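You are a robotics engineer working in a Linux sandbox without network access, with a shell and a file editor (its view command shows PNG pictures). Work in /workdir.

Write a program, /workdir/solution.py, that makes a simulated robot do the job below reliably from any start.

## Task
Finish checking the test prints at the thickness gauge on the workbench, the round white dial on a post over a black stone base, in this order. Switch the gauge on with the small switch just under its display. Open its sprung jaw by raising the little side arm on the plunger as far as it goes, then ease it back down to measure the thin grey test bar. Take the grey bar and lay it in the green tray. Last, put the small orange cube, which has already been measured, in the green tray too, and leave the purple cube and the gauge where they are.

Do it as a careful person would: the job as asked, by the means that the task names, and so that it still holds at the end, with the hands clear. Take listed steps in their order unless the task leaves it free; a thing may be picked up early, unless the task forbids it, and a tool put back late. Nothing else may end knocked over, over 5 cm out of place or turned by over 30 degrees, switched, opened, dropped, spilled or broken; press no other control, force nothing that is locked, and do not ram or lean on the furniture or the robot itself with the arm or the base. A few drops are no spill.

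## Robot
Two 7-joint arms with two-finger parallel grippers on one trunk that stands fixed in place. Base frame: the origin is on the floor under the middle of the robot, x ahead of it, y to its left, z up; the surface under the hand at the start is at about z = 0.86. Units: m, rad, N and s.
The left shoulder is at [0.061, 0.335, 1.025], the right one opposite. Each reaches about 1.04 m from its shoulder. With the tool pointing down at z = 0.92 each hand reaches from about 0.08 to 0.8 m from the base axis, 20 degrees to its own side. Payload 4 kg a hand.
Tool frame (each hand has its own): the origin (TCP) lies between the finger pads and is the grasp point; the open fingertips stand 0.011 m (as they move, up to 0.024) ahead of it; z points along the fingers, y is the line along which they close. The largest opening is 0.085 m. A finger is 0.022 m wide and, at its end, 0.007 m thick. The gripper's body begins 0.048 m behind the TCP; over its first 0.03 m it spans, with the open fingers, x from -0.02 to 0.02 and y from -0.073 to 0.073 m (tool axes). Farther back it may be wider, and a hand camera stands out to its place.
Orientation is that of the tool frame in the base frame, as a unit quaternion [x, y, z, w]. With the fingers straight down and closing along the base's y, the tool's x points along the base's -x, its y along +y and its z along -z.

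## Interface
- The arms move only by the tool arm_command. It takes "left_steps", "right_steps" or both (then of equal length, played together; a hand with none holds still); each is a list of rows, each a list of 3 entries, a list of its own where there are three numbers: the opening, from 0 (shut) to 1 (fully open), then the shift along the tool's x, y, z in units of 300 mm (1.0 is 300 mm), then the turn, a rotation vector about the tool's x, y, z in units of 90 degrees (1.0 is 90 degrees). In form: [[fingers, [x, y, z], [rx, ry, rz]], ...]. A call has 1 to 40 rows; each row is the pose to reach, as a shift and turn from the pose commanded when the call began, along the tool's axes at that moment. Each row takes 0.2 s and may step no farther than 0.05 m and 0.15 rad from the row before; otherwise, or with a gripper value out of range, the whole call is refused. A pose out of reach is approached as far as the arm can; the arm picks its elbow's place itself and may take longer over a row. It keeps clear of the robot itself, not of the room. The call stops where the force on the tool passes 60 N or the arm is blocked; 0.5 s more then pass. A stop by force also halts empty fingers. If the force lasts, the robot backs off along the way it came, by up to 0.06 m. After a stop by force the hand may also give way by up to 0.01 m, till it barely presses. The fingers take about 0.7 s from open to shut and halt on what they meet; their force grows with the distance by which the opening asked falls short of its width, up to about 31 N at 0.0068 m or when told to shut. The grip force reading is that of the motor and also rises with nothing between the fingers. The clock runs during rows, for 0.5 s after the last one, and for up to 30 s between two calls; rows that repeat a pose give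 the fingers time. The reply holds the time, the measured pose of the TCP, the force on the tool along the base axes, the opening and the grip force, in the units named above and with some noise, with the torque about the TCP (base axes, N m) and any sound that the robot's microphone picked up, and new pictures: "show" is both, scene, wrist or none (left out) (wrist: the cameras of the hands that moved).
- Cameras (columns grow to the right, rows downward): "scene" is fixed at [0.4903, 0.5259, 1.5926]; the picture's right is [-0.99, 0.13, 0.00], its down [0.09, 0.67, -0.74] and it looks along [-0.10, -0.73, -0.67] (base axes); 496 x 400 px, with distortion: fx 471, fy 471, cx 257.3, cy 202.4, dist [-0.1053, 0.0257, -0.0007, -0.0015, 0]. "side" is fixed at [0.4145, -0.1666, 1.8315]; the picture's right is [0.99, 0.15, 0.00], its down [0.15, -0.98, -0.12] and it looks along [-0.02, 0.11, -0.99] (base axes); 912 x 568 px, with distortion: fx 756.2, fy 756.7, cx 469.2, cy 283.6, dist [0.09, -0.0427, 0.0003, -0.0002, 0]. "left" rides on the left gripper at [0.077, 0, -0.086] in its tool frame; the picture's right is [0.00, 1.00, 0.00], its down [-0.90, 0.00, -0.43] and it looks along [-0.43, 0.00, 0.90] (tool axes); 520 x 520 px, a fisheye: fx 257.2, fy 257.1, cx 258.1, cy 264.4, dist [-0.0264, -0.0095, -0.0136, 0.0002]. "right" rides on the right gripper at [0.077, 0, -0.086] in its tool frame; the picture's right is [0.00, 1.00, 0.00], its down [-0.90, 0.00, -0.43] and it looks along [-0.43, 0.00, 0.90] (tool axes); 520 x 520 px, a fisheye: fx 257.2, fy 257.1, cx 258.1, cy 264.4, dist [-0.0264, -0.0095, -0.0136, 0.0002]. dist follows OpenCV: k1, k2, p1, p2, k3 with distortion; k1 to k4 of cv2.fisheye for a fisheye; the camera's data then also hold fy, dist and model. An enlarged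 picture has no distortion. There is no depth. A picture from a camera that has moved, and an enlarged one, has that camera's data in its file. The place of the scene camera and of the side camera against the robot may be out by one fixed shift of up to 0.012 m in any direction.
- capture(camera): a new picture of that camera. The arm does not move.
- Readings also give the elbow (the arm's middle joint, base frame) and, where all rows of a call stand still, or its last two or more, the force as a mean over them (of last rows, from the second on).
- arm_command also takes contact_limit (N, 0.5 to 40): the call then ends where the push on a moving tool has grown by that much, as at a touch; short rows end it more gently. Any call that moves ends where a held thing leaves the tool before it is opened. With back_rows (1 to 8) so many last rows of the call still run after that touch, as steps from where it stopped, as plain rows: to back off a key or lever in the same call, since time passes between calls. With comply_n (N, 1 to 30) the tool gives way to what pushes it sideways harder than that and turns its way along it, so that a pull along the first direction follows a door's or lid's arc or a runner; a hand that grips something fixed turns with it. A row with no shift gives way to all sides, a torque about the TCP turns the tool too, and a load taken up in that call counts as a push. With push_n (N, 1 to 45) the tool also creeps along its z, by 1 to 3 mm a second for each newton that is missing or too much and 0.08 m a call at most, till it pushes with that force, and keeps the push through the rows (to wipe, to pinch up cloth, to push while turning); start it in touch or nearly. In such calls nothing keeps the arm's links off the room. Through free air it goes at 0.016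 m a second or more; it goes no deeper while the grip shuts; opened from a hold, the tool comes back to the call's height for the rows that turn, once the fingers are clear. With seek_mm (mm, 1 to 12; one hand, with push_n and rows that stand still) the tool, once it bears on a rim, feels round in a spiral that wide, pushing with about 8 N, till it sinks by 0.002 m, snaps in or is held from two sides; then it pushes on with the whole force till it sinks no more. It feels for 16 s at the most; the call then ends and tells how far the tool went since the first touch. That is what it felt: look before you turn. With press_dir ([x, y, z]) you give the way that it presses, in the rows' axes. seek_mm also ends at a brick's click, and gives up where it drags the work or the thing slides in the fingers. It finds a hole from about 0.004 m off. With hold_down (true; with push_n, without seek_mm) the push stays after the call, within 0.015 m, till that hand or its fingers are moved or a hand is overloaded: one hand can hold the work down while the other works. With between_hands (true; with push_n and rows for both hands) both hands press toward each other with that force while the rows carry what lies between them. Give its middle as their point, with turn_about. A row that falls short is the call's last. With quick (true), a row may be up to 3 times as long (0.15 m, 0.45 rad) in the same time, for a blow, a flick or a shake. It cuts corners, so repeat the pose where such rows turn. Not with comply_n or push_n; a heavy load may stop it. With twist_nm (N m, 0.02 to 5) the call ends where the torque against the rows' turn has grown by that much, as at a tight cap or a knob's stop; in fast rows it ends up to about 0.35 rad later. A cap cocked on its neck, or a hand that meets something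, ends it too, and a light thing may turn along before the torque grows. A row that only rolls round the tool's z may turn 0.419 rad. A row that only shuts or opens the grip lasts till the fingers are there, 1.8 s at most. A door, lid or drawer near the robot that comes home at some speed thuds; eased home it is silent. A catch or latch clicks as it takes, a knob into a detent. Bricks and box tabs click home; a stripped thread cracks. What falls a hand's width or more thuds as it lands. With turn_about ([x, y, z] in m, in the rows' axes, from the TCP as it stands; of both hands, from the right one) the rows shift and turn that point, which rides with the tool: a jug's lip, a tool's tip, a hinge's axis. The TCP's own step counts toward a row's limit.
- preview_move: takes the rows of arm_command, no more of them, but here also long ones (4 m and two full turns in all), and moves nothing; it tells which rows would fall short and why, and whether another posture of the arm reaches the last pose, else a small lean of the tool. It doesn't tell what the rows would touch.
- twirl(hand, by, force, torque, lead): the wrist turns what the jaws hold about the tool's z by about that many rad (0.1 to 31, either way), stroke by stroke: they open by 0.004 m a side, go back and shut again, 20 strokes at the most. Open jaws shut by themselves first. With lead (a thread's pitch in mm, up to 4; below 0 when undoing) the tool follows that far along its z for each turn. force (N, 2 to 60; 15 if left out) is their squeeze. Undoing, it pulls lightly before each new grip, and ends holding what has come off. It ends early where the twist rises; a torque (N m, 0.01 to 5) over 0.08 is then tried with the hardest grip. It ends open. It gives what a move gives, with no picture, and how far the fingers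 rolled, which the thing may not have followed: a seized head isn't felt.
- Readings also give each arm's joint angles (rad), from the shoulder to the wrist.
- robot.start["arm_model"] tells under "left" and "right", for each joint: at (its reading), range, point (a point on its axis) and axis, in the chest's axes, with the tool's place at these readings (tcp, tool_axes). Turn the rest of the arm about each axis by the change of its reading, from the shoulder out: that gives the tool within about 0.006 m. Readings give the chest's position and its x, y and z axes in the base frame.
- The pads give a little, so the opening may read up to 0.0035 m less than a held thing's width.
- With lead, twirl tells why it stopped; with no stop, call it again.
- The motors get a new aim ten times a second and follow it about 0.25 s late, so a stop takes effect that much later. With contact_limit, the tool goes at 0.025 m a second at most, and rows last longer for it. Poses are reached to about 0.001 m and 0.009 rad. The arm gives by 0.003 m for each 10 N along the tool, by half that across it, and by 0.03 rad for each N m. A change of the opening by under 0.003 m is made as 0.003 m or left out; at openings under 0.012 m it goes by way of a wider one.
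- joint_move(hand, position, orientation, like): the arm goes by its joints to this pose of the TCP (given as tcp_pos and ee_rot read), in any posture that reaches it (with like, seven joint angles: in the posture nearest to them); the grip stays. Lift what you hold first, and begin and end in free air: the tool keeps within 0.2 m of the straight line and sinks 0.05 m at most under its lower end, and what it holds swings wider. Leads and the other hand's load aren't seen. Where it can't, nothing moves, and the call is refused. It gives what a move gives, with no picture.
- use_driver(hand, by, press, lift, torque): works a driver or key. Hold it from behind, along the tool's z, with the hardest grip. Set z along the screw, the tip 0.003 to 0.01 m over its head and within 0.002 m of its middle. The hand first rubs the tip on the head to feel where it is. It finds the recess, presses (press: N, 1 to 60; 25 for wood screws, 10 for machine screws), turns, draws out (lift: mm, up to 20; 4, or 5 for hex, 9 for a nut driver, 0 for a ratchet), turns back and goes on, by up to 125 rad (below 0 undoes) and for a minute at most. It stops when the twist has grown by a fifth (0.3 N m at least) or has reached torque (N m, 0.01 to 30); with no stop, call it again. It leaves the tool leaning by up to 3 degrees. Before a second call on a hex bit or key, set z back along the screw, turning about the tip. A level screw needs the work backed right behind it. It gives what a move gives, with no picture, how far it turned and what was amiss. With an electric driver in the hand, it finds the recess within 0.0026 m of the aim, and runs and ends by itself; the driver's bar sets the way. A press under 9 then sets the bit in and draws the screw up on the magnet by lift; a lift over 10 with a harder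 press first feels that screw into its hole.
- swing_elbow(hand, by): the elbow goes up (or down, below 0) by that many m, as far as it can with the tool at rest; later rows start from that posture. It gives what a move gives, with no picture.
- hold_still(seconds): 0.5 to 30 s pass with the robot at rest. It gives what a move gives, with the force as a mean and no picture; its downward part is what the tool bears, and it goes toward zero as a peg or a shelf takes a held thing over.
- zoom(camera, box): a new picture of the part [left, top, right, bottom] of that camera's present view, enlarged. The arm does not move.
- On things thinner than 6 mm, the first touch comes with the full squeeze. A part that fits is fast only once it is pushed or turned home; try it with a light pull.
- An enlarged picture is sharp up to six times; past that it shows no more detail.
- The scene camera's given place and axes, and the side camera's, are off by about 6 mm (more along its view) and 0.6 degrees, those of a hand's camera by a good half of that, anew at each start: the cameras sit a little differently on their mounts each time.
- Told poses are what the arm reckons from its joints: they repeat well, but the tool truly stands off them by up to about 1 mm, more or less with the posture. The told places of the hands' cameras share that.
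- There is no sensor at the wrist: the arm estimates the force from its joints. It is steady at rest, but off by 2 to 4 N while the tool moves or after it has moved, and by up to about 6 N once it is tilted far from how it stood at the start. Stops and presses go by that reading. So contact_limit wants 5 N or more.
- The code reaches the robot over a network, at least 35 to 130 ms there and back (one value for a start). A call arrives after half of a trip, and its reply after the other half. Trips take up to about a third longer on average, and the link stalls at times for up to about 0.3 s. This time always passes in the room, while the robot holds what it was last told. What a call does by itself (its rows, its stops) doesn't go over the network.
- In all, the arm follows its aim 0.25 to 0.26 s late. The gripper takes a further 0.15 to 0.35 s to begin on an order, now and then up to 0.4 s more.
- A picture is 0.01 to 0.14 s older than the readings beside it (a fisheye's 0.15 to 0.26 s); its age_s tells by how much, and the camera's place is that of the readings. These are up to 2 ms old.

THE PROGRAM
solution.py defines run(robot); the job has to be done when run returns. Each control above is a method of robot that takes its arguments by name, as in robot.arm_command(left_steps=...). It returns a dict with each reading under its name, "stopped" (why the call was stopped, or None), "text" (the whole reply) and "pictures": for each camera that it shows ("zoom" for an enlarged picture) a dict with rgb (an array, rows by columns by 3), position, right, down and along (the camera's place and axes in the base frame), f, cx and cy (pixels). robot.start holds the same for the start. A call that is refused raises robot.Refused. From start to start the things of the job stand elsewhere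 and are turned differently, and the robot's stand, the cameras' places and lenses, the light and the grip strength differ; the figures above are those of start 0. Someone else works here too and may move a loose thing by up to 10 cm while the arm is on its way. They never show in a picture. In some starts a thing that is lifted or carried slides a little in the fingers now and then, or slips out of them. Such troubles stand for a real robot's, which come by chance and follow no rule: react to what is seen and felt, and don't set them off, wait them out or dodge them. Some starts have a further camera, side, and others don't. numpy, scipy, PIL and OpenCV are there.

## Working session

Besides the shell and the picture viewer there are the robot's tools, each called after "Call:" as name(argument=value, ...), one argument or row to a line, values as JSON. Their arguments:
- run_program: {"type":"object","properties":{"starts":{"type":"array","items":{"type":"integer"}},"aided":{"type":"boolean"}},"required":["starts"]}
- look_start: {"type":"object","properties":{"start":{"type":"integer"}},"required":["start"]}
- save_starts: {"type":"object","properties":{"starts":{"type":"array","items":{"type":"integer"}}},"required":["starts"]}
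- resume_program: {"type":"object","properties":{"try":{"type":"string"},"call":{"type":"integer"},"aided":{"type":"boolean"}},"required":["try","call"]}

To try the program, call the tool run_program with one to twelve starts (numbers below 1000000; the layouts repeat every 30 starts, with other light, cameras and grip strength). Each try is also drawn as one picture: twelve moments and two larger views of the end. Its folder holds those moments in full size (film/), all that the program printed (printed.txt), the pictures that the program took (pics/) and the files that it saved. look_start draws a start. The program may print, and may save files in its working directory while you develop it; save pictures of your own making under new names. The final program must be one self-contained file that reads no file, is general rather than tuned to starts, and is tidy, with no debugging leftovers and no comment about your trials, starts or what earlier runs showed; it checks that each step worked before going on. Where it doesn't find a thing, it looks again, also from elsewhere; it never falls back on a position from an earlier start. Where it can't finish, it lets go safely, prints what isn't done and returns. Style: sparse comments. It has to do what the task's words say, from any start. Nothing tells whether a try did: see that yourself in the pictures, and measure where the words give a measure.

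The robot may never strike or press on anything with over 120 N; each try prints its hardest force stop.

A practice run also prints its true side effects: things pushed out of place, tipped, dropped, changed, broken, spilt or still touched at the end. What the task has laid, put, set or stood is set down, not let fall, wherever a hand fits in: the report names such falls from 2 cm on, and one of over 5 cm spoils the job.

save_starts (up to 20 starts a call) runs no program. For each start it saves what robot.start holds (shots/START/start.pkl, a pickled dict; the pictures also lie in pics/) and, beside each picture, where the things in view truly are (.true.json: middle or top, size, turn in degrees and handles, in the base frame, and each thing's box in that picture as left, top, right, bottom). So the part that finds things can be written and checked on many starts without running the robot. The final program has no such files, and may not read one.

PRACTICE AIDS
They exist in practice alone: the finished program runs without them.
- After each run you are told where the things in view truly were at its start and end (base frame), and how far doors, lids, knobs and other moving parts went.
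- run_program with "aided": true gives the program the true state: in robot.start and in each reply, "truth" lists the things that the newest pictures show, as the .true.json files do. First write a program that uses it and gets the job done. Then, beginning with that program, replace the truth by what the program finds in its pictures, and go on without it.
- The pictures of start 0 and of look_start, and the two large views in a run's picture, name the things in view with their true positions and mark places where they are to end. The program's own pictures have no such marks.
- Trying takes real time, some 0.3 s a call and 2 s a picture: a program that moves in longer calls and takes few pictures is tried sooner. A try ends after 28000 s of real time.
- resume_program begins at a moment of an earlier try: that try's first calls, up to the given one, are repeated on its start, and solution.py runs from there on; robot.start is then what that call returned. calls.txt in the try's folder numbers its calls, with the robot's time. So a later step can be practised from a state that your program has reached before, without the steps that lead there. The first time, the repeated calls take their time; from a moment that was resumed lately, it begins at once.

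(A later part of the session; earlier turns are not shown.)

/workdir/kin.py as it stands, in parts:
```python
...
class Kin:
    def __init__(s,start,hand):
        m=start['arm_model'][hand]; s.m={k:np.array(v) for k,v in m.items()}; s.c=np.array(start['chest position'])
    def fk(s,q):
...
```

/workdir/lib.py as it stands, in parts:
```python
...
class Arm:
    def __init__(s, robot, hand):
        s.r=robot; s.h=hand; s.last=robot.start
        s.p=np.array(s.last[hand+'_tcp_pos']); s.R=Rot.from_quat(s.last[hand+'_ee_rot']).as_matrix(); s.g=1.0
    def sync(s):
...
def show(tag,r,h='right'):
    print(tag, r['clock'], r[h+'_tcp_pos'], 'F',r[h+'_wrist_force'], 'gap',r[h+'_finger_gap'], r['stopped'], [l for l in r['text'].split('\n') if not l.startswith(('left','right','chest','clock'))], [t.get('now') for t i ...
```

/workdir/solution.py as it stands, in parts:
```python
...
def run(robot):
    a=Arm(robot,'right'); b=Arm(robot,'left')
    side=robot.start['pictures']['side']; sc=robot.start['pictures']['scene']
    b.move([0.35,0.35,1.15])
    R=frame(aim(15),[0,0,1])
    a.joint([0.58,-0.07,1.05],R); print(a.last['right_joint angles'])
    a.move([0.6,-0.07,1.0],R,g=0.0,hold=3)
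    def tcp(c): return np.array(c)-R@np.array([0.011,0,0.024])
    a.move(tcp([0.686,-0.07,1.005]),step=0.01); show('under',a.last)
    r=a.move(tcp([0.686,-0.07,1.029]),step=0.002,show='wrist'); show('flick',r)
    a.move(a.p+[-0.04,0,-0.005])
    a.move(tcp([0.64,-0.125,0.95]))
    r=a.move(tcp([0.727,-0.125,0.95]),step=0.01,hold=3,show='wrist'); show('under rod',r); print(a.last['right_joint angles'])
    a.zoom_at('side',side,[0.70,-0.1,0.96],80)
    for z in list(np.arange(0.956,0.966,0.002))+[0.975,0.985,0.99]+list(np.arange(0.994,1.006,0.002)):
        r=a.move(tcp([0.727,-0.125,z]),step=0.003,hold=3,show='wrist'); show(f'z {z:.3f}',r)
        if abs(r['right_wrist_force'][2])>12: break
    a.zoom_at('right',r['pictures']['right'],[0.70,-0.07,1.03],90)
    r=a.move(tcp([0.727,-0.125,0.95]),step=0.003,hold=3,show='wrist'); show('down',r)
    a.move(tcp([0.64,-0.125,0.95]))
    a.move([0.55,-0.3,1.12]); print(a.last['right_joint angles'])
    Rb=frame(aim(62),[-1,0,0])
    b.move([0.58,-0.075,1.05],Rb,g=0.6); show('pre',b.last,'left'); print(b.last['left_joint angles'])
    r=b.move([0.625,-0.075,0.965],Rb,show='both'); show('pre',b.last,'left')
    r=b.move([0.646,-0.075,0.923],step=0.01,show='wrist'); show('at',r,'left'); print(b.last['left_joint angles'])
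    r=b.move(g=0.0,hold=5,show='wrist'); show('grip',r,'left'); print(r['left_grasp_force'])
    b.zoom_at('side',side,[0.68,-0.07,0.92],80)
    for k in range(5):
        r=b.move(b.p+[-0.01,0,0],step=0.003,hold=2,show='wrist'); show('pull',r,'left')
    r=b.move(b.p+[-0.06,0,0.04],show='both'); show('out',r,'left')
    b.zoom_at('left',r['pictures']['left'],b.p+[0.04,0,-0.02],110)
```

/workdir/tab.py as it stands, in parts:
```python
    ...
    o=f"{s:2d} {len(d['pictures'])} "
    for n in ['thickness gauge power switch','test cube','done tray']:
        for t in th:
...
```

View /tmp/m.png

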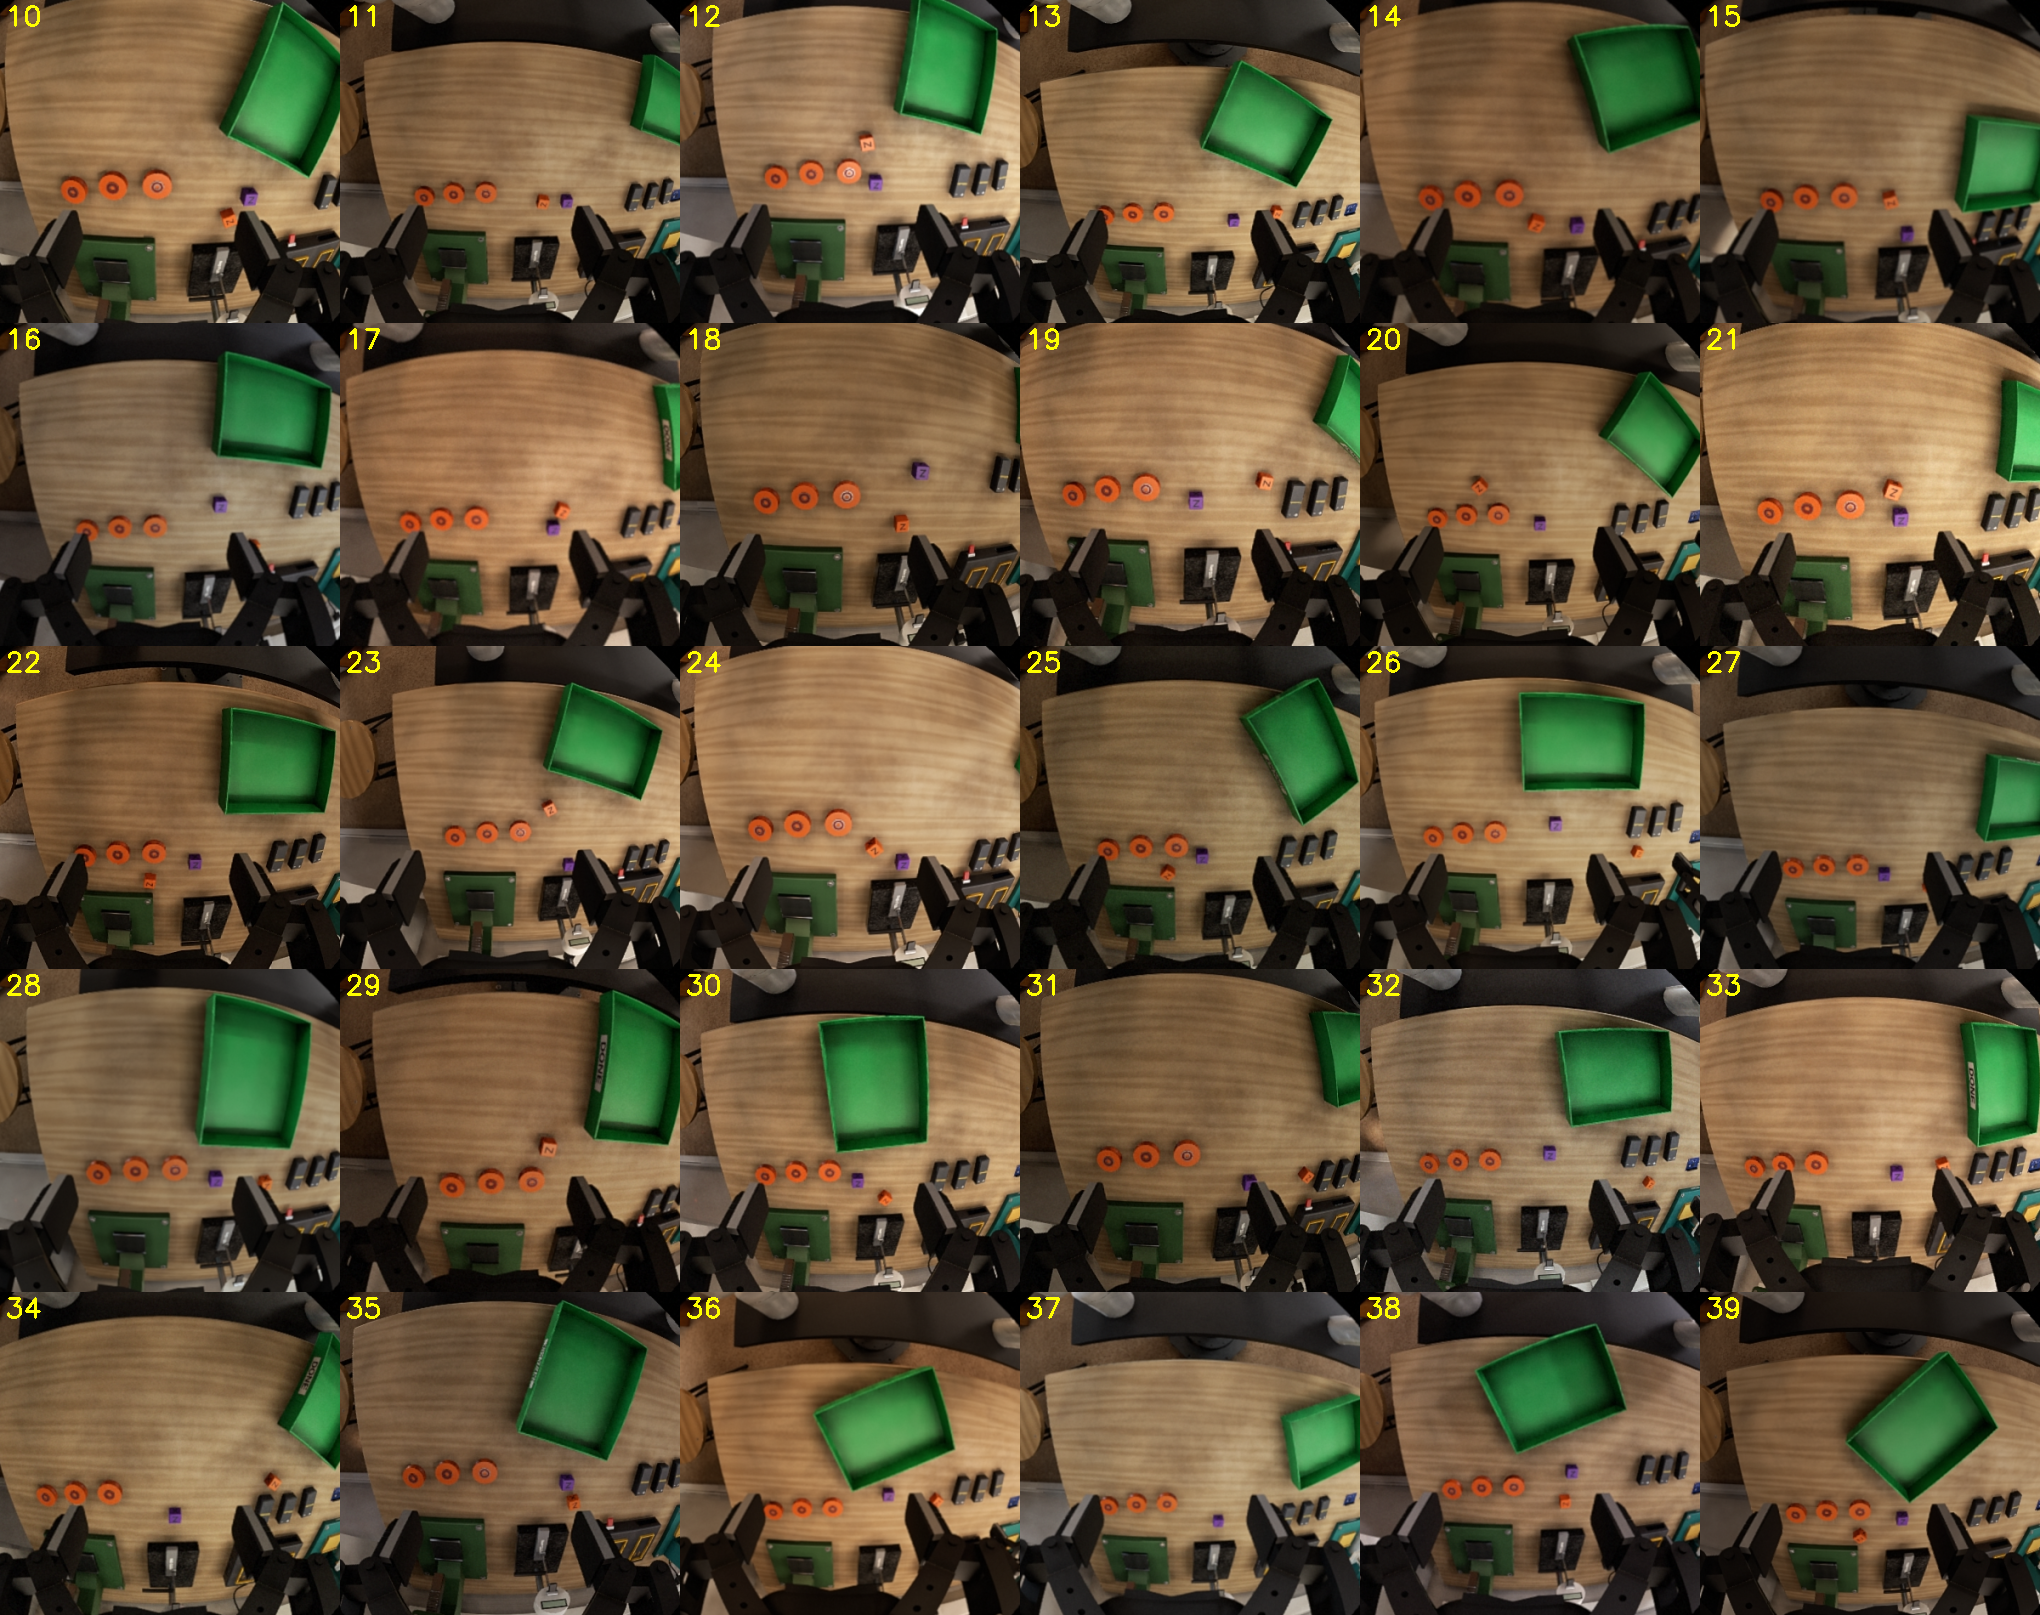

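```bash
cd /workdir; cat > aided.py <<'E'
import json
import numpy as np, cv2
from scipy.spatial.transform import Rotation as Rot
BENCH=0.86
UP=np.array([0,0,1.0])
def rad(d): return np.radians(d)
def wrap(a): return (a+np.pi)%(2*np.pi)-np.pi
def heading(a): return np.array([np.cos(a),np.sin(a),0.0])
def project(pic, P):
    P=np.atleast_2d(np.asarray(P,float))-pic['position']
    c=np.stack([P@pic['right'],P@pic['down'],P@pic['along']],1)
    f=pic['f']; fy=pic.get('fy',f); d=pic.get('dist')
    if pic.get('model')=='fisheye':
        r=np.hypot(c[:,0],c[:,1]); th=np.arctan2(r,c[:,2])
        td=th*(1+d[0]*th**2+d[1]*th**4+d[2]*th**6+d[3]*th**8)
        s=td/np.maximum(r,1e-12); x=c[:,0]*s; y=c[:,1]*s
    else:
        x=c[:,0]/c[:,2]; y=c[:,1]/c[:,2]
        if d is not None:
            r2=x*x+y*y; k=1+d[0]*r2+d[1]*r2**2+d[4]*r2**3
            x,y=x*k+2*d[2]*x*y+d[3]*(r2+2*x*x), y*k+d[2]*(r2+2*y*y)+2*d[3]*x*y
    return np.stack([f*x+pic['cx'],fy*y+pic['cy']],1)
def hanging(yaw,tilt=0.0):
    return Rot.from_euler('ZY',[yaw,np.pi-tilt]).as_matrix()
def level(yaw,pitch):
    return Rot.from_euler('ZYZ',[yaw,np.pi/2+pitch,np.pi]).as_matrix()
class Log:
    def __init__(s,robot):
        s.r=robot; s.start=robot.start; s.Refused=robot.Refused; s.known={}; s.n=0; s.saved=[]
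        s.cubes=[]
        s.note(robot.start,'start')
    def note(s,r,name):
        for t in r.get('truth') or []:
            if 'centre' not in t: continue
            n=t['name']
            if n=='test cube':
                if 'orange' not in s.known or 'purple' not in s.known:
                    n='purple' if t['yaw']==-90 else 'orange'
                else:
                    n='purple' if np.linalg.norm(np.subtract(t['centre'],s.known['purple']['centre']))<0.003 else 'orange'
            if n in('drone battery','spool roller','finished sensor board') or 'drawer' in n: continue
            o=s.known.get(n)
            if o and (np.linalg.norm(np.subtract(o['centre'],t['centre']))>0.003 or abs(o.get('tilt',0)-t.get('tilt',0))>2) and 'lifter' not in n and 'switch' not in n:
                print(f'   [{s.n}] moved {n} {o["centre"]} {o.get("yaw")} -> {t["centre"]} {t.get("yaw")} tilt {t.get("tilt")}')
            s.known[n]=t
        ex=[l for l in (r.get('text') or '').split('\n') if not l.startswith(('left_','right_','chest','clock')) and name not in('zoom','capture','preview_move')]
        if ex or r.get('stopped'): print(f'   [{s.n}] {name}',r.get('stopped'),ex)
    def __getattr__(s,name):
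        def call(**kw):
            r=getattr(s.r,name)(**kw); s.n+=1; s.note(r,name); return r
        return call
class Arm:
    def __init__(s,robot,hand):
        s.robot=robot; s.hand=hand; s.side=1 if hand=='left' else -1; s.grip=1.0
        s.shoulder=np.array([0.061,0.335*s.side,1.025]); s.read(robot.start)
    def read(s,r):
        s.reply=r; s.pos=np.array(r[s.hand+'_tcp_pos']); s.rot=Rot.from_quat(r[s.hand+'_ee_rot']).as_matrix()
        s.force=np.array(r[s.hand+'_wrist_force']); s.gap=r[s.hand+'_finger_gap']; s.q=r[s.hand+'_joint angles']; return r
    def row(s,p,R):
        return [s.grip,(s.rot.T@(p-s.pos)/0.3).tolist(),(Rot.from_matrix(s.rot.T@R).as_rotvec()/(np.pi/2)).tolist()]
    def dense(s,way,step,ang=0.12):
        out=[]; p0,R0=s.pos,s.rot
        for p,R in way:
            w=Rot.from_matrix(R0.T@R).as_rotvec()
            n=max(1,int(np.ceil(max(np.linalg.norm(p-p0)/step,np.linalg.norm(w)/ang))))
            out+=[(p0+(p-p0)*k/n,R0@Rot.from_rotvec(w*k/n).as_matrix()) for k in range(1,n+1)]
            p0,R0=p,R
        return out
    def follow(s,way,step=0.035,rest=0,**kw):
        path=s.dense(way,step); path+=[path[-1]]*rest
        while path:
            rows=[]
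            while path and len(rows)<40 and Rot.from_matrix(s.rot.T@path[0][1]).magnitude()<2.8: rows.append(s.row(*path.pop(0)))
            r=s.read(s.robot.arm_command(**{s.hand+'_steps':rows},**kw))
            if r['stopped']: return False
        ok=np.linalg.norm(s.pos-way[-1][0])<0.006
        if not ok: print('SHORT',s.hand,s.pos-way[-1][0],s.q)
        return ok
    def go(s,p,R=None,**kw): return s.follow([(np.array(p,float),s.rot if R is None else R)],**kw)
    def shift(s,d,**kw): return s.go(s.pos+d,**kw)
    def fingers(s,gap):
        s.grip=min(1.0,gap/0.085)
        s.read(s.robot.arm_command(**{s.hand+'_steps':[[s.grip,[0,0,0],[0,0,0]]]*3}))
    def azimuth(s,p): return np.arctan2(p[1]-s.shoulder[1],p[0]-s.shoulder[0])
    def unwound(s,p,yaw):
        a=s.azimuth(p); return a+s.side*((s.side*(yaw-a)+rad(5))%(2*np.pi)-rad(5))
    def swing(s,p,yaw,tilt,frm=None):
        p0,R0=frm or (s.pos,s.rot)
        y0=s.unwound(p0,np.arctan2(-R0[0,1],R0[1,1])); t0=np.arctan2(-R0[2,0],-R0[2,2]); y1=s.unwound(p,yaw)
        n=int(abs(y1-y0)/0.8)+1
        return [(p0+(p-p0)*k/n,hanging(y0+(y1-y0)*k/n,t0+(tilt-t0)*k/n)) for k in range(1,n+1)]
    def reaches(s,way):
        rows=[s.row(*w) for w in s.dense(way,0.12,0.5)]
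        t=s.robot.preview_move(**{s.hand+'_steps':rows})['text']
        if 'every row' not in t: print('     preview',t[:170])
        return 'every row' in t
    def comfy(s,p,yaw,tilt):
        d=np.linalg.norm(p-0.31*hanging(yaw,tilt)[:,2]-s.shoulder)
        turn=s.side*(s.unwound(p,yaw)-s.azimuth(p))
        return 0.30<d<0.715 and rad(15)<turn<rad(345)
    def joints(s,p,R,like):
        s.read(s.robot.joint_move(hand=s.hand,position=list(map(float,p)),orientation=Rot.from_matrix(R).as_quat().tolist(),like=like))
        print('joints',s.q)
    def look(s,tag):
        pic=s.robot.capture(camera=s.hand)['pictures'][s.hand]; s.robot.saved.append((tag,pic,dict(s.robot.known),s.pos,s.rot,s.gap)); s.pic=pic; return pic
    def zoom(s,tag,P,half):
        u,v=project(s.pic,P)[0]
        pic=s.robot.zoom(camera=s.hand,box=[int(u-half),int(v-half),int(u+half),int(v+half)])['pictures']['zoom']; s.robot.saved.append((tag,pic,dict(s.robot.known),s.pos,s.rot,s.gap)); return pic

def run(robot):
    robot=Log(robot)
    try: job(robot)
    finally:
        import pickle; pickle.dump(robot.saved,open('saved.pkl','wb'))
def job(robot):
    K=robot.known
    L=Arm(robot,'left'); R=Arm(robot,'right')
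    L.go([0.36,0.26,1.2],hanging(0)); L.look('park')
    R.go([0.38,-0.17,1.2],hanging(0))
    R.joints([0.50,-0.13,1.2],level(rad(25),rad(20)),[0.44,0.0,0,2.1,0,-0.9,0])
    R.go([0.48,-0.07,1.13],level(0,rad(20))); print(R.q); R.look('survey')
    def G(x,y,z):
        c=K['thickness gauge lifter']['centre']; return np.array([c[0]+x,c[1]+0.021+y,BENCH+z])
    T=level(0,rad(15)); tip=T@[0.011,0,0.024]
    R.go(G(-0.14,0,0.17),T); R.look('front'); R.zoom('frontz',G(-0.03,0,0.115),130)
    R.fingers(0)
    R.follow([(G(-0.07,0,0.145)-tip,T),(G(-0.029,0,0.145)-tip,T)],step=0.012)
    R.go(G(-0.029,0,0.170)-tip,T,step=0.002,contact_limit=20); print('switch',R.force)
    R.follow([(G(-0.035,0,0.16)-tip,T),(G(-0.10,0,0.16)-tip,T)],step=0.015)
    R.look('disp'); R.zoom('dispz',G(-0.015,0,0.186),70)
    R.go(G(-0.07,-0.04,0.088)-tip,T); R.look('prelift')
    R.go(G(0.012,-0.04,0.088)-tip,T,step=0.012,rest=2); f0=R.force[2]
    R.go(G(0.012,-0.04,0.1335)-tip,T,step=0.002,rest=3,contact_limit=20); f1=R.force[2]; z1=R.pos[2]; print('lift',f0,f1,z1)
    for k in range(10):
        R.shift(UP*0.001,rest=3)
        print('   ',k,round(R.pos[2]-z1,4),R.force)
        if f1-R.force[2]>4: break
    R.look('top')
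    R.go(G(0.012,-0.04,0.088)-tip,T,step=0.002,rest=5)
    R.go(G(-0.07,-0.04,0.088)-tip,T,step=0.015)
    R.go(G(-0.14,0,0.17),T); R.fingers(1); R.look('after'); R.zoom('afterz',G(-0.03,0,0.115),130)
    R.go([0.50,-0.13,1.2],level(rad(25),rad(20)))
    R.joints([0.38,-0.17,1.2],hanging(0),[0.47,0.1,0,1.3,0,1.75,2.65])
    R.look('rdown')
    R.go([0.33,-0.33,1.18],hanging(rad(-30))); R.look('rpark')
    # bar
    def truth(n):
        t=K[n]; return np.array(t['centre']),rad(t['yaw'])
    def tray_spots(kind,arm,tilt,zoff,other):
        c,a=truth('done tray'); e1,e2=heading(a),heading(a+np.pi/2); out=[]
        y0=np.arctan2(-arm.rot[0,1],arm.rot[1,1])
        for u in np.arange(-0.06,0.061,0.015):
            for v in np.arange(-0.045,0.046,0.015):
                for yaw in a+rad(np.arange(0,360,15)):
                    m=c+u*e1+v*e2; m[2]=BENCH+0.003+zoff
                    f,sd=heading(yaw),heading(yaw+np.pi/2)
                    p=m-f*(0.045 if kind=='bar' else 0.023*np.sin(tilt))
                    pts=[p+sd*0.045+f*0.012,p-sd*0.045+f*0.012,p+sd*0.045-f*0.025,p-sd*0.045-f*0.025]
                    if kind=='bar': pts+=[m+f*0.05+sd*0.012,m+f*0.05-sd*0.012]
                    pts=np.array(pts)-c
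                    room=min((0.114-abs(pts@e1)).min(),(0.084-abs(pts@e2)).min())
                    if other is not None:
                        oc,oa=other; q=np.array([p+sd*k for k in(-0.035,0,0.035)])-oc
                        room=min(room,np.hypot(np.maximum(abs(q@heading(oa))-0.05,0),np.maximum(abs(q@heading(oa+np.pi/2))-0.012,0)).min()-0.018)
                    if room>0.01 and arm.comfy(p,yaw,tilt) and arm.comfy(p+UP*0.1,yaw,tilt):
                        out.append((-min(room,0.025)+0.004*abs(arm.unwound(p,yaw)-arm.unwound(arm.pos,y0)),p,yaw))
        return sorted(out,key=lambda o:o[0])
    def place(kind,arm,tilt,zoff,other):
        for cost,p,yaw in tray_spots(kind,arm,tilt,zoff,other)[:60:3]:
            over=np.r_[p[:2],arm.pos[2]]; way=arm.swing(over,yaw,tilt)
            if arm.reaches(way+[(p,hanging(yaw,tilt))]): break
        else: print('NO PLACE'); return
        ok=arm.follow(way,step=0.025); print('carried',ok,arm.gap,np.degrees(yaw),arm.q); arm.look('over'+kind); robot.capture(camera='scene')
        if not ok or arm.gap<0.01: return
        arm.go(p+UP*0.02,hanging(yaw,tilt),step=0.015); print('low',arm.gap)
        arm.go(p+UP*0.0005,hanging(yaw,tilt),step=0.003,contact_limit=6,rest=1); print('set',arm.force,arm.gap,arm.pos-p)
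        arm.look('set'+kind)
        arm.fingers(0.042); arm.shift(UP*0.1); arm.fingers(1); arm.shift(UP*0.06); arm.look('placed'+kind)
    tilt=rad(28); Tb=hanging(0,tilt)
    c,a=truth('printed test bar'); p=c+[-0.045,0,0.022]
    L.follow(L.swing(p+[-0.10,0,0.14],0,tilt)); L.look('bar1')
    L.go(p+[-0.03,0,0.05],Tb); L.look('bar2'); L.zoom('bar2z',c,120); print(L.q)
    c,a=truth('printed test bar'); p=c+[-0.045,0,0.022]
    L.fingers(0.045); L.go(p,Tb,step=0.012); L.fingers(0); print('grip',L.gap,L.reply['left_grasp_force']); L.look('bargrip')
    L.shift(np.array([-0.045,0,0]),step=0.004); 
    L.shift(np.array([-0.05,0,0.07]),step=0.02); print('lifted',L.gap); L.look('barheld')
    place('bar',L,tilt,0.028,None)
    L.go(np.r_[L.pos[:2],1.12]); L.follow(L.swing(np.array([0.33,0.33,1.18]),rad(30),0)); L.look('lpark')
    R.look('rpark2')
    c,a=truth('orange'); tc=truth('done tray')[0]
    opts=[]
    for arm in (L,R):
        for tilt in rad([0,15,25]):
            for k in range(4):
                yaw=wrap(a+k*np.pi/2); p=np.r_[c[:2],BENCH+0.026]-heading(yaw)*0.013*np.tan(tilt)
                if abs(yaw)<rad(110) and arm.comfy(p,yaw,tilt) and arm.comfy(p+UP*0.09,yaw,tilt):
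                    oc=truth('purple')[0]; sd=heading(yaw+np.pi/2)
                    room=min(np.linalg.norm((c+sd*k-oc)[:2]) for k in(-0.03,0.03))-0.03
                    opts.append((-min(room,0.02)*30+tilt+0.1*abs(yaw)+np.linalg.norm((tc-arm.shoulder)[:2])+np.linalg.norm((c-arm.shoulder)[:2]),arm,p,yaw,tilt))
    for cost,arm,p,yaw,tilt in sorted(opts,key=lambda o:o[0]):
        way=arm.swing(p+UP*0.09,yaw,tilt)
        if arm.reaches(way+[(p,hanging(yaw,tilt))]): break
    print('cube by',arm.hand,np.degrees([yaw,tilt]))
    arm.follow(way); arm.look('cube1'); arm.zoom('cube1z',c,80); print(arm.q)
    c2,a2=truth('orange')
    if np.linalg.norm(c2-c)>0.003:
        yaw=yaw+wrap(4*(a2-yaw))/4; p=np.r_[c2[:2],BENCH+0.026]-heading(yaw)*0.013*np.tan(tilt); arm.go(p+UP*0.09,hanging(yaw,tilt))
    arm.fingers(0.045); arm.go(p+UP*0.035,hanging(yaw,tilt),step=0.02); arm.look('cube2')
    arm.go(p,hanging(yaw,tilt),step=0.01); arm.fingers(0); print('grip',arm.gap)
    arm.shift(UP*0.10,step=0.02); print('lifted',arm.gap); arm.look('cubeheld')
    place('cube',arm,tilt,0.026,truth('printed test bar'))
    robot.capture(camera='scene')
E
cp aided.py solution.py; python3 -c "
exec(open('aided.py').read())
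print(hanging(0).round(2), hanging(0,0.5).round(2), level(0,0.2).round(2))"
```

```text
[[-1.  0.  0.]
 [ 0.  1.  0.]
 [-0.  0. -1.]] [[-0.88  0.    0.48]
 [ 0.    1.    0.  ]
 [-0.48  0.   -0.88]] [[ 0.2   0.    0.98]
 [ 0.   -1.   -0.  ]
 [ 0.98  0.   -0.2 ]]
```

Call:
run_program(
  starts=[1,22],
  aided=true,
)

```text
start 1: the program ran to its end; ended at 112 s after 82 calls; force stops 0; side effects: none; picture: runs/007_start1/film.png
truly, at the start (base frame, m): thickness gauge power switch middle [0.688, -0.07, 1.026], turned to -24.0 degrees (shut -24.0, open 24.0); thickness gauge lifter middle [0.715, -0.091, 0.96], slid to 0.0115 (shut 0.0, open 0.05); printed test bar middle [0.691, -0.075, 0.901], turned 180.0 degrees; done tray top [0.282, 0.166, 0.863], turned 108.0 degrees; test cube middle [0.573, 0.069, 0.872], turned -121.0 degrees; done tray middle [0.282, 0.166, 0.885], turned 108.0 degrees; drone battery middle [0.568, 0.26, 0.873], turned -82.0 degrees; drone battery middle [0.58, 0.195, 0.873], turned -88.0 degrees; spool roller middle [0.516, -0.2, 0.869], turned -94.0 degrees; drone battery middle [0.582, 0.13, 0.873], turned -90.0 degrees; spool roller middle [0.519, -0.275, 0.869], turned -96.0 degrees; arbor press ram middle [0.72, -0.3, 1.123], slid to -0.0 (shut 0.0, open 0.07); finished sensor board middle [0.547, 0.4, 0.864], turned -85.0 degrees; spool roller middle [0.53, -0.35, 0.869], turned -85.0 degrees; test cube middle [0.584, -0.07, 0.872], turned -90.0 degrees; drone battery charger power switch middle [0.653, 0.102, 0.883], turned to -24.0 degrees (shut -24.0, open 24.0)
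truly, at the end (base frame, m): thickness gauge power switch middle [0.688, -0.07, 1.036], turned to 24.0 degrees (shut -24.0, open 24.0); thickness gauge lifter middle [0.715, -0.091, 0.949], slid to -0.0 (shut 0.0, open 0.05); printed test bar middle [0.631, -0.074, 0.897], turned 178.0 degrees; done tray top [0.282, 0.166, 0.863], turned 108.0 degrees; test cube middle [0.306, 0.142, 0.875], turned -117.0 degrees; done tray middle [0.282, 0.166, 0.885], turned 108.0 degrees; drone battery middle [0.582, 0.13, 0.873], turned -90.0 degrees; drone battery middle [0.58, 0.195, 0.873], turned -88.0 degrees; drone battery middle [0.568, 0.26, 0.873], turned -82.0 degrees; spool roller middle [0.519, -0.275, 0.869], turned -96.0 degrees; spool roller middle [0.53, -0.35, 0.869], turned -85.0 degrees; spool roller middle [0.516, -0.2, 0.869], turned -94.0 degrees; drone battery charger power switch middle [0.653, 0.102, 0.883], turned to -24.0 degrees (shut -24.0, open 24.0); test cube middle [0.584, -0.07, 0.872], turned -90.0 degrees; arbor press ram middle [0.72, -0.3, 1.123], slid to -0.0 (shut 0.0, open 0.07); finished sensor board middle [0.547, 0.4, 0.864], turned -85.0 degrees
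truly, parts that move: thickness gauge power switch turns from -24 (shut) to 24 (open) degrees: -24 at the start, -24 to 24 on the way, 24 at the end; thickness gauge lifter slides from 0 (shut) to 50 (open) mm: 11.5 at the start, -0 to 50 on the way, -0 at the end; arbor press ram slides from 0 (shut) to 70 (open) mm: -0 at the start, -0 to -0 on the way, -0 at the end; drone battery charger power switch turns from -24 (shut) to 24 (open) degrees: -24 at the start, -24 to -24 on the way, -24 at the end; arbor press lever turns from 0 (shut) to 95 (open) degrees: -0 at the start, -0 to -0 on the way, -0 at the end; board test jig lever turns from 0 (shut) to 95 (open) degrees: -0 at the start, -0 to -0 on the way, -0 at the end; board test jig pin plate slides from 0 (shut) to 70 (open) mm: -0 at the start, -0 to -0 on the way, -0 at the end
 -0.074, 0.897] 178.0 tilt 7
   [49] arm_command stopped in row 4 (left hand): the held thing left the tool; the commanded pose is now the measured one ["left joints allow a turn about the tool's z of: [1.396, -6.109]", 'stopped in row 4 (left hand): the held thing left the tool; the commanded pose is now the measured one']
lifted 0.0
   [52] arm_command None ["left joints allow a turn about the tool's z of: [3.316, -3.665]"]
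carried True 0.0 438.0 [0.494, 0.438, -0.766, 1.82, 0.527, 1.48, 0.323]
   [55] arm_command None ["left joints allow a turn about the tool's z of: [2.793, -3.84]"]
   [56] arm_command None ["left joints allow a turn about the tool's z of: [0.524, -5.76]"]
cube by left [59.  0.]
   [60] arm_command None ["left joints allow a turn about the tool's z of: [1.571, -5.236]"]
[0.457, 0.693, -0.026, 1.08, 0.017, 1.374, 1.63]
   [63] arm_command None ["left joints allow a turn about the tool's z of: [1.571, -5.236]"]
   [64] arm_command None ["left joints allow a turn about the tool's z of: [1.92, -5.236]"]
   [66] arm_command None ["left joints allow a turn about the tool's z of: [1.92, -5.411]"]
   [67] arm_command None ["left joints allow a turn about the tool's z of: [1.92, -5.411]"]
grip 0.0252
   [68] moved orange [0.573, 0.069, 0.873] -122.0 -> [0.573, 0.069, 0.972] -122.0 tilt 0
   [68] arm_command None ["left joints allow a turn about the tool's z of: [1.571, -5.236]"]
lifted 0.0252
   [71] moved orange [0.573, 0.069, 0.972] -122.0 -> [0.305, 0.143, 0.972] -118.0 tilt 0
   [71] arm_command None ["left joints allow a turn about the tool's z of: [1.571, -4.363]"]
carried True 0.0252 423.0 [0.572, 0.077, -0.079, 1.988, 0.005, 1.073, 1.395]
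   [74] moved orange [0.306, 0.143, 0.972] -118.0 -> [0.305, 0.142, 0.895] -117.0 tilt 0
   [74] arm_command None ["left joints allow a turn about the tool's z of: [3.142, -5.934]"]
low 0.0252
   [75] moved orange [0.305, 0.142, 0.895] -117.0 -> [0.306, 0.142, 0.876] -117.0 tilt 0
   [75] arm_command None ["left joints allow a turn about the tool's z of: [3.142, -5.934]"]
set [-0.1 -1.2  3.9] 0.0252 [ 0.00036364 -0.00030356  0.0009    ]
   [77] arm_command None ["left joints allow a turn about the tool's z of: [3.142, -5.934]"]
   [78] arm_command None ["left joints allow a turn about the tool's z of: [1.571, -4.363]"]
   [79] arm_command None ["left joints allow a turn about the tool's z of: [1.571, -4.363]"]
   [80] arm_command None ["left joints allow a turn about the tool's z of: [1.571, -4.363]"]

start 22: the program ran to its end; ended at 128 s after 89 calls; force stops 0; side effects: none; picture: runs/007_start22/film.png
truly, at the start (base frame, m): thickness gauge power switch middle [0.738, -0.12, 1.026], turned to -24.0 degrees (shut -24.0, open 24.0); thickness gauge lifter middle [0.765, -0.141, 0.96], slid to 0.0115 (shut 0.0, open 0.05); printed test bar middle [0.741, -0.125, 0.901], turned 180.0 degrees; done tray top [0.372, -0.009, 0.863], turned -89.0 degrees; test cube middle [0.642, -0.261, 0.872], turned -10.0 degrees; spool roller middle [0.566, -0.25, 0.869], turned -94.0 degrees; done tray middle [0.372, -0.009, 0.885], turned -89.0 degrees; spool roller middle [0.57, -0.325, 0.869], turned -96.0 degrees; test cube middle [0.59, -0.165, 0.872], turned -90.0 degrees; spool roller middle [0.58, -0.4, 0.869], turned -85.0 degrees; arbor press ram middle [0.77, -0.35, 1.123], slid to -0.0 (shut 0.0, open 0.07); drone battery middle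 [0.586, 0.1, 0.873], turned -88.0 degrees; drone battery middle [0.588, 0.035, 0.873], turned -90.0 degrees; drone battery middle [0.574, 0.165, 0.873], turned -82.0 degrees; wire drawer middle [0.418, -0.23, 0.739], slid to 0.0 (shut 0.0, open 0.34)
truly, at the end (base frame, m): thickness gauge power switch middle [0.738, -0.12, 1.036], turned to 24.0 degrees (shut -24.0, open 24.0); thickness gauge lifter middle [0.765, -0.141, 0.949], slid to -0.0 (shut 0.0, open 0.05); printed test bar middle [0.386, 0.022, 0.869], turned -119.0 degrees; done tray top [0.372, -0.009, 0.863], turned -89.0 degrees; test cube middle [0.403, -0.053, 0.875], turned -29.0 degrees; done tray middle [0.372, -0.009, 0.885], turned -89.0 degrees; drone battery middle [0.588, 0.035, 0.873], turned -90.0 degrees; test cube middle [0.59, -0.165, 0.872], turned -90.0 degrees; drone battery middle [0.586, 0.1, 0.873], turned -88.0 degrees; spool roller middle [0.566, -0.25, 0.869], turned -94.0 degrees; drone battery middle [0.574, 0.165, 0.873], turned -82.0 degrees; wire drawer middle [0.418, -0.23, 0.739], slid to 0.0 (shut 0.0, open 0.34); drone battery charger power switch middle [0.703, 0.052, 0.883], turned to -24.0 degrees (shut -24.0, open 24.0); spool roller middle [0.57, -0.325, 0.869], turned -96.0 degrees; thickness gauge middle [0.79, -0.12, 0.98], turned -90.0 degrees; finished sensor board middle [0.597, 0.35, 0.864], turned -85.0 degrees
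truly, parts that move: thickness gauge power switch turns from -24 (shut) to 24 (open) degrees: -24 at the start, -24 to 24 on the way, 24 at the end; thickness gauge lifter slides from 0 (shut) to 50 (open) mm: 11.5 at the start, -0 to 50 on the way, -0 at the end; arbor press ram slides from 0 (shut) to 70 (open) mm: -0 at the start, -0 to -0 on the way, -0 at the end; wire drawer slides from 0 (shut) to 340 (open) mm: 0 at the start, 0 to 0 on the way, 0 at the end; drone battery charger power switch turns from -24 (shut) to 24 (open) degrees: -24 at the start, -24 to -24 on the way, -24 at the end; servos drawer slides from 0 (shut) to 340 (open) mm: 0 at the start, 0 to 0 on the way, 0 at the end; arbor press lever turns from 0 (shut) to 95 (open) degrees: -0 at the start, -0 to -0 on the way, -0 at the end
e tool's z of: [2.618, -2.443]"]
set [ 2.   0.1 -0.5] 0.024 [-0.00055771  0.00010067  0.0006    ]
   [57] arm_command None ["left joints allow a turn about the tool's z of: [2.618, -2.443]"]
   [58] arm_command None ["left joints allow a turn about the tool's z of: [2.269, -2.793]"]
   [59] arm_command None ["left joints allow a turn about the tool's z of: [2.269, -2.793]"]
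   [60] arm_command None ["left joints allow a turn about the tool's z of: [2.269, -3.316]"]
   [62] arm_command None ["left joints allow a turn about the tool's z of: [2.094, -4.887]"]
   [63] arm_command None ["left joints allow a turn about the tool's z of: [1.396, -5.585]"]
cube by right [-10.   0.]
   [67] arm_command None ["right joints allow a turn about the tool's z of: [6.283, -0.175]"]
[0.166, 0.716, 0.112, 1.038, -0.077, 1.398, 2.899]
   [70] arm_command None ["right joints allow a turn about the tool's z of: [6.283, -0.175]"]
   [71] arm_command None ["right joints allow a turn about the tool's z of: [6.283, -0.698]"]
   [73] arm_command None ["right joints allow a turn about the tool's z of: [6.283, -0.698]"]
   [74] arm_command None ["right joints allow a turn about the tool's z of: [6.283, -0.698]"]
grip 0.0249
   [75] moved orange [0.642, -0.261, 0.873] -10.0 -> [0.643, -0.26, 0.972] -10.0 tilt 0
   [75] arm_command None ["right joints allow a turn about the tool's z of: [6.283, -0.175]"]
lifted 0.0249
   [78] moved orange [0.643, -0.26, 0.972] -10.0 -> [0.403, -0.053, 0.973] -29.0 tilt 1
   [78] arm_command None ["right joints allow a turn about the tool's z of: [6.109, -1.222]"]
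carried True 0.0249 -29.000000000000004 [0.764, 0.367, 0.126, 1.599, -0.051, 1.183, 2.005]
   [81] moved orange [0.403, -0.053, 0.973] -29.0 -> [0.403, -0.053, 0.894] -29.0 tilt 1
   [81] arm_command None ["right joints allow a turn about the tool's z of: [6.109, -2.094]"]
low 0.0249
   [82] moved orange [0.403, -0.053, 0.894] -29.0 -> [0.403, -0.053, 0.876] -29.0 tilt 0
   [82] arm_command None ["right joints allow a turn about the tool's z of: [6.109, -2.094]"]
set [-0.3  0.8  1. ] 0.0249 [0.00011921 0.00026957 0.001     ]
   [84] arm_command None ["right joints allow a turn about the tool's z of: [6.109, -2.094]"]
   [85] arm_command None ["right joints allow a turn about the tool's z of: [6.109, -1.222]"]
   [86] arm_command None ["right joints allow a turn about the tool's z of: [6.109, -1.222]"]
   [87] arm_command None ["right joints allow a turn about the tool's z of: [5.934, -1.222]"]
```

```bash
cd /workdir; grep -v "joints allow" runs/007_start1/printed.txt | head -60; echo ======; grep -v "joints allow" runs/007_start22/printed.txt | head -50; grep -h -i "heard" runs/007*/printed.txt; ls runs/007_start1
```

```text
joints [0.78, -0.248, 0.29, 2.229, -0.81, -0.108, 0.852]
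[0.7, 0.157, -0.459, 2.149, -1.529, -1.084, 0.929]
switch [-0.7  1.1 -0.5]
lift 0.2 -8.1 0.9884
    0 0.0009 [-1.9  2.1 -8.4]
    1 0.0019 [-2.   2.2 -8.6]
    2 0.0029 [-2.   2.1 -8.9]
    3 0.0039 [-0.7  2.6 -8.3]
    4 0.0042 [ -1.2   1.9 -11.2]
    5 0.0042 [ -1.2   1.9 -11.8]
    6 0.0043 [ -1.4   2.  -13.3]
joints [0.433, 0.117, -0.028, 1.241, 0.0, 1.778, 2.674]
[0.38, 0.894, -0.932, 1.136, 1.173, 1.26, 1.822]
grip 0.024 39.8
   [48] moved printed test bar [0.691, -0.076, 0.901] -180.0 -> [0.645, -0.075, 0.901] -180.0 tilt 0
   [49] moved printed test bar [0.645, -0.075, 0.901] -180.0 -> [0.631, -0.074, 0.897] 178.0 tilt 7
lifted 0.0
carried True 0.0 438.0 [0.494, 0.438, -0.766, 1.82, 0.527, 1.48, 0.323]
cube by left [59.  0.]
[0.457, 0.693, -0.026, 1.08, 0.017, 1.374, 1.63]
grip 0.0252
   [68] moved orange [0.573, 0.069, 0.873] -122.0 -> [0.573, 0.069, 0.972] -122.0 tilt 0
lifted 0.0252
   [71] moved orange [0.573, 0.069, 0.972] -122.0 -> [0.305, 0.143, 0.972] -118.0 tilt 0
carried True 0.0252 423.0 [0.572, 0.077, -0.079, 1.988, 0.005, 1.073, 1.395]
   [74] moved orange [0.306, 0.143, 0.972] -118.0 -> [0.305, 0.142, 0.895] -117.0 tilt 0
low 0.0252
   [75] moved orange [0.305, 0.142, 0.895] -117.0 -> [0.306, 0.142, 0.876] -117.0 tilt 0
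set [-0.1 -1.2  3.9] 0.0252 [ 0.00036364 -0.00030356  0.0009    ]
======
joints [0.754, -0.244, 0.269, 2.225, -0.784, -0.103, 0.827]
[0.709, 0.155, -0.447, 2.145, -1.536, -1.075, 0.932]
switch [ 2.3 -0.1  2.1]
lift 2.4 -3.1 0.9886
    0 0.001 [ 0.2  1.7 -3.5]
    1 0.0019 [ 1.   1.4 -3.1]
    2 0.0028 [ 1.4  1.8 -3.5]
    3 0.0038 [ 1.2  2.1 -3.4]
    4 0.0039 [ 1.4  1.7 -5.6]
    5 0.004 [ 1.2  1.7 -8.6]
joints [0.428, 0.12, -0.031, 1.236, -0.002, 1.785, 2.677]
[0.778, 0.92, 0.002, 0.754, 0.368, 1.131, 2.265]
grip 0.024 38.8
   [47] moved printed test bar [0.741, -0.125, 0.901] 180.0 -> [0.695, -0.125, 0.901] 180.0 tilt 0
   [48] moved printed test bar [0.695, -0.125, 0.901] 180.0 -> [0.646, -0.125, 0.972] 180.0 tilt 0
lifted 0.024
   [51] moved printed test bar [0.646, -0.125, 0.972] 180.0 -> [0.386, 0.02, 0.973] -119.0 tilt 0
carried True 0.024 61.00000000000001 [1.302, 0.604, 0.33, 1.332, 0.244, 1.478, 1.018]
   [54] moved printed test bar [0.386, 0.02, 0.973] -119.0 -> [0.386, 0.022, 0.89] -119.0 tilt 0
low 0.024
   [55] moved printed test bar [0.386, 0.022, 0.89] -119.0 -> [0.386, 0.022, 0.871] -119.0 tilt 0
set [ 2.   0.1 -0.5] 0.024 [-0.00055771  0.00010067  0.0006    ]
cube by right [-10.   0.]
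[0.166, 0.716, 0.112, 1.038, -0.077, 1.398, 2.899]
grip 0.0249
   [75] moved orange [0.642, -0.261, 0.873] -10.0 -> [0.643, -0.26, 0.972] -10.0 tilt 0
lifted 0.0249
   [78] moved orange [0.643, -0.26, 0.972] -10.0 -> [0.403, -0.053, 0.973] -29.0 tilt 1
carried True 0.0249 -29.000000000000004 [0.764, 0.367, 0.126, 1.599, -0.051, 1.183, 2.005]
   [81] moved orange [0.403, -0.053, 0.973] -29.0 -> [0.403, -0.053, 0.894] -29.0 tilt 1
low 0.0249
   [82] moved orange [0.403, -0.053, 0.894] -29.0 -> [0.403, -0.053, 0.876] -29.0 tilt 0
set [-0.3  0.8  1. ] 0.0249 [0.00011921 0.00026957 0.001     ]
   [12] arm_command None ["right joints allow a turn about the tool's z of: [4.887, -6.109]", 'heard: click']
   [12] arm_command None ["right joints allow a turn about the tool's z of: [5.934, -6.109]", 'heard: click']
   [21] arm_command None ["right joints allow a turn about the tool's z of: [5.76, -6.109]", 'heard: thud']
calls.txt
film
film.png
pics
printed.txt
saved.pkl
solution.py
```

View /workdir/runs/007_start1/film.png

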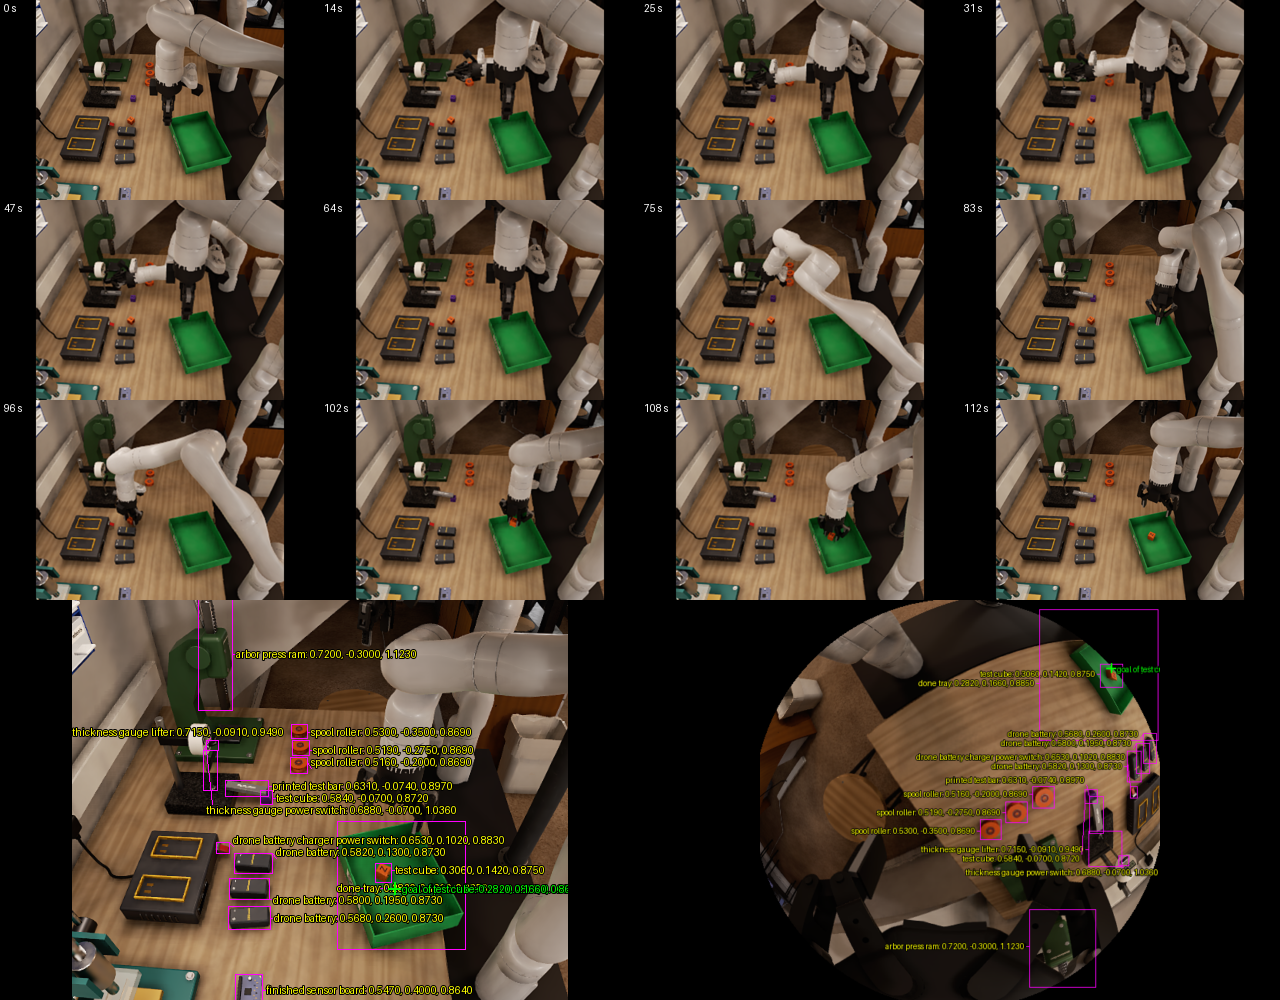

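```bash
cd /workdir; python3 - <<'E'
s=open('aided.py').read()
s=s.replace("""if not l.startswith(('left_','right_','chest','clock')) and""","""if not l.startswith(('left','right','chest','clock')) and""")
s=s.replace("BENCH=0.86\n","BENCH=0.86\n_log=open('log.txt','w')\ndef print(*a): _log.write(' '.join(map(str,a))+'\\n'); _log.flush()\n")
s=s.replace("R.joints([0.50,-0.13,1.2],level(rad(25),rad(20)),[0.44,0.0,0,2.1,0,-0.9,0])","R.joints([0.54,-0.13,1.15],level(rad(20),rad(5)),[0.5,0.1,0,2.2,-0.2,-0.7,0.2])")
s=s.replace("R.go([0.50,-0.13,1.2],level(rad(25),rad(20)))","R.go([0.54,-0.13,1.15],level(rad(20),rad(5)))")
open('aided.py','w').write(s)
E
cp aided.py solution.py
```

```text
(no output)
```

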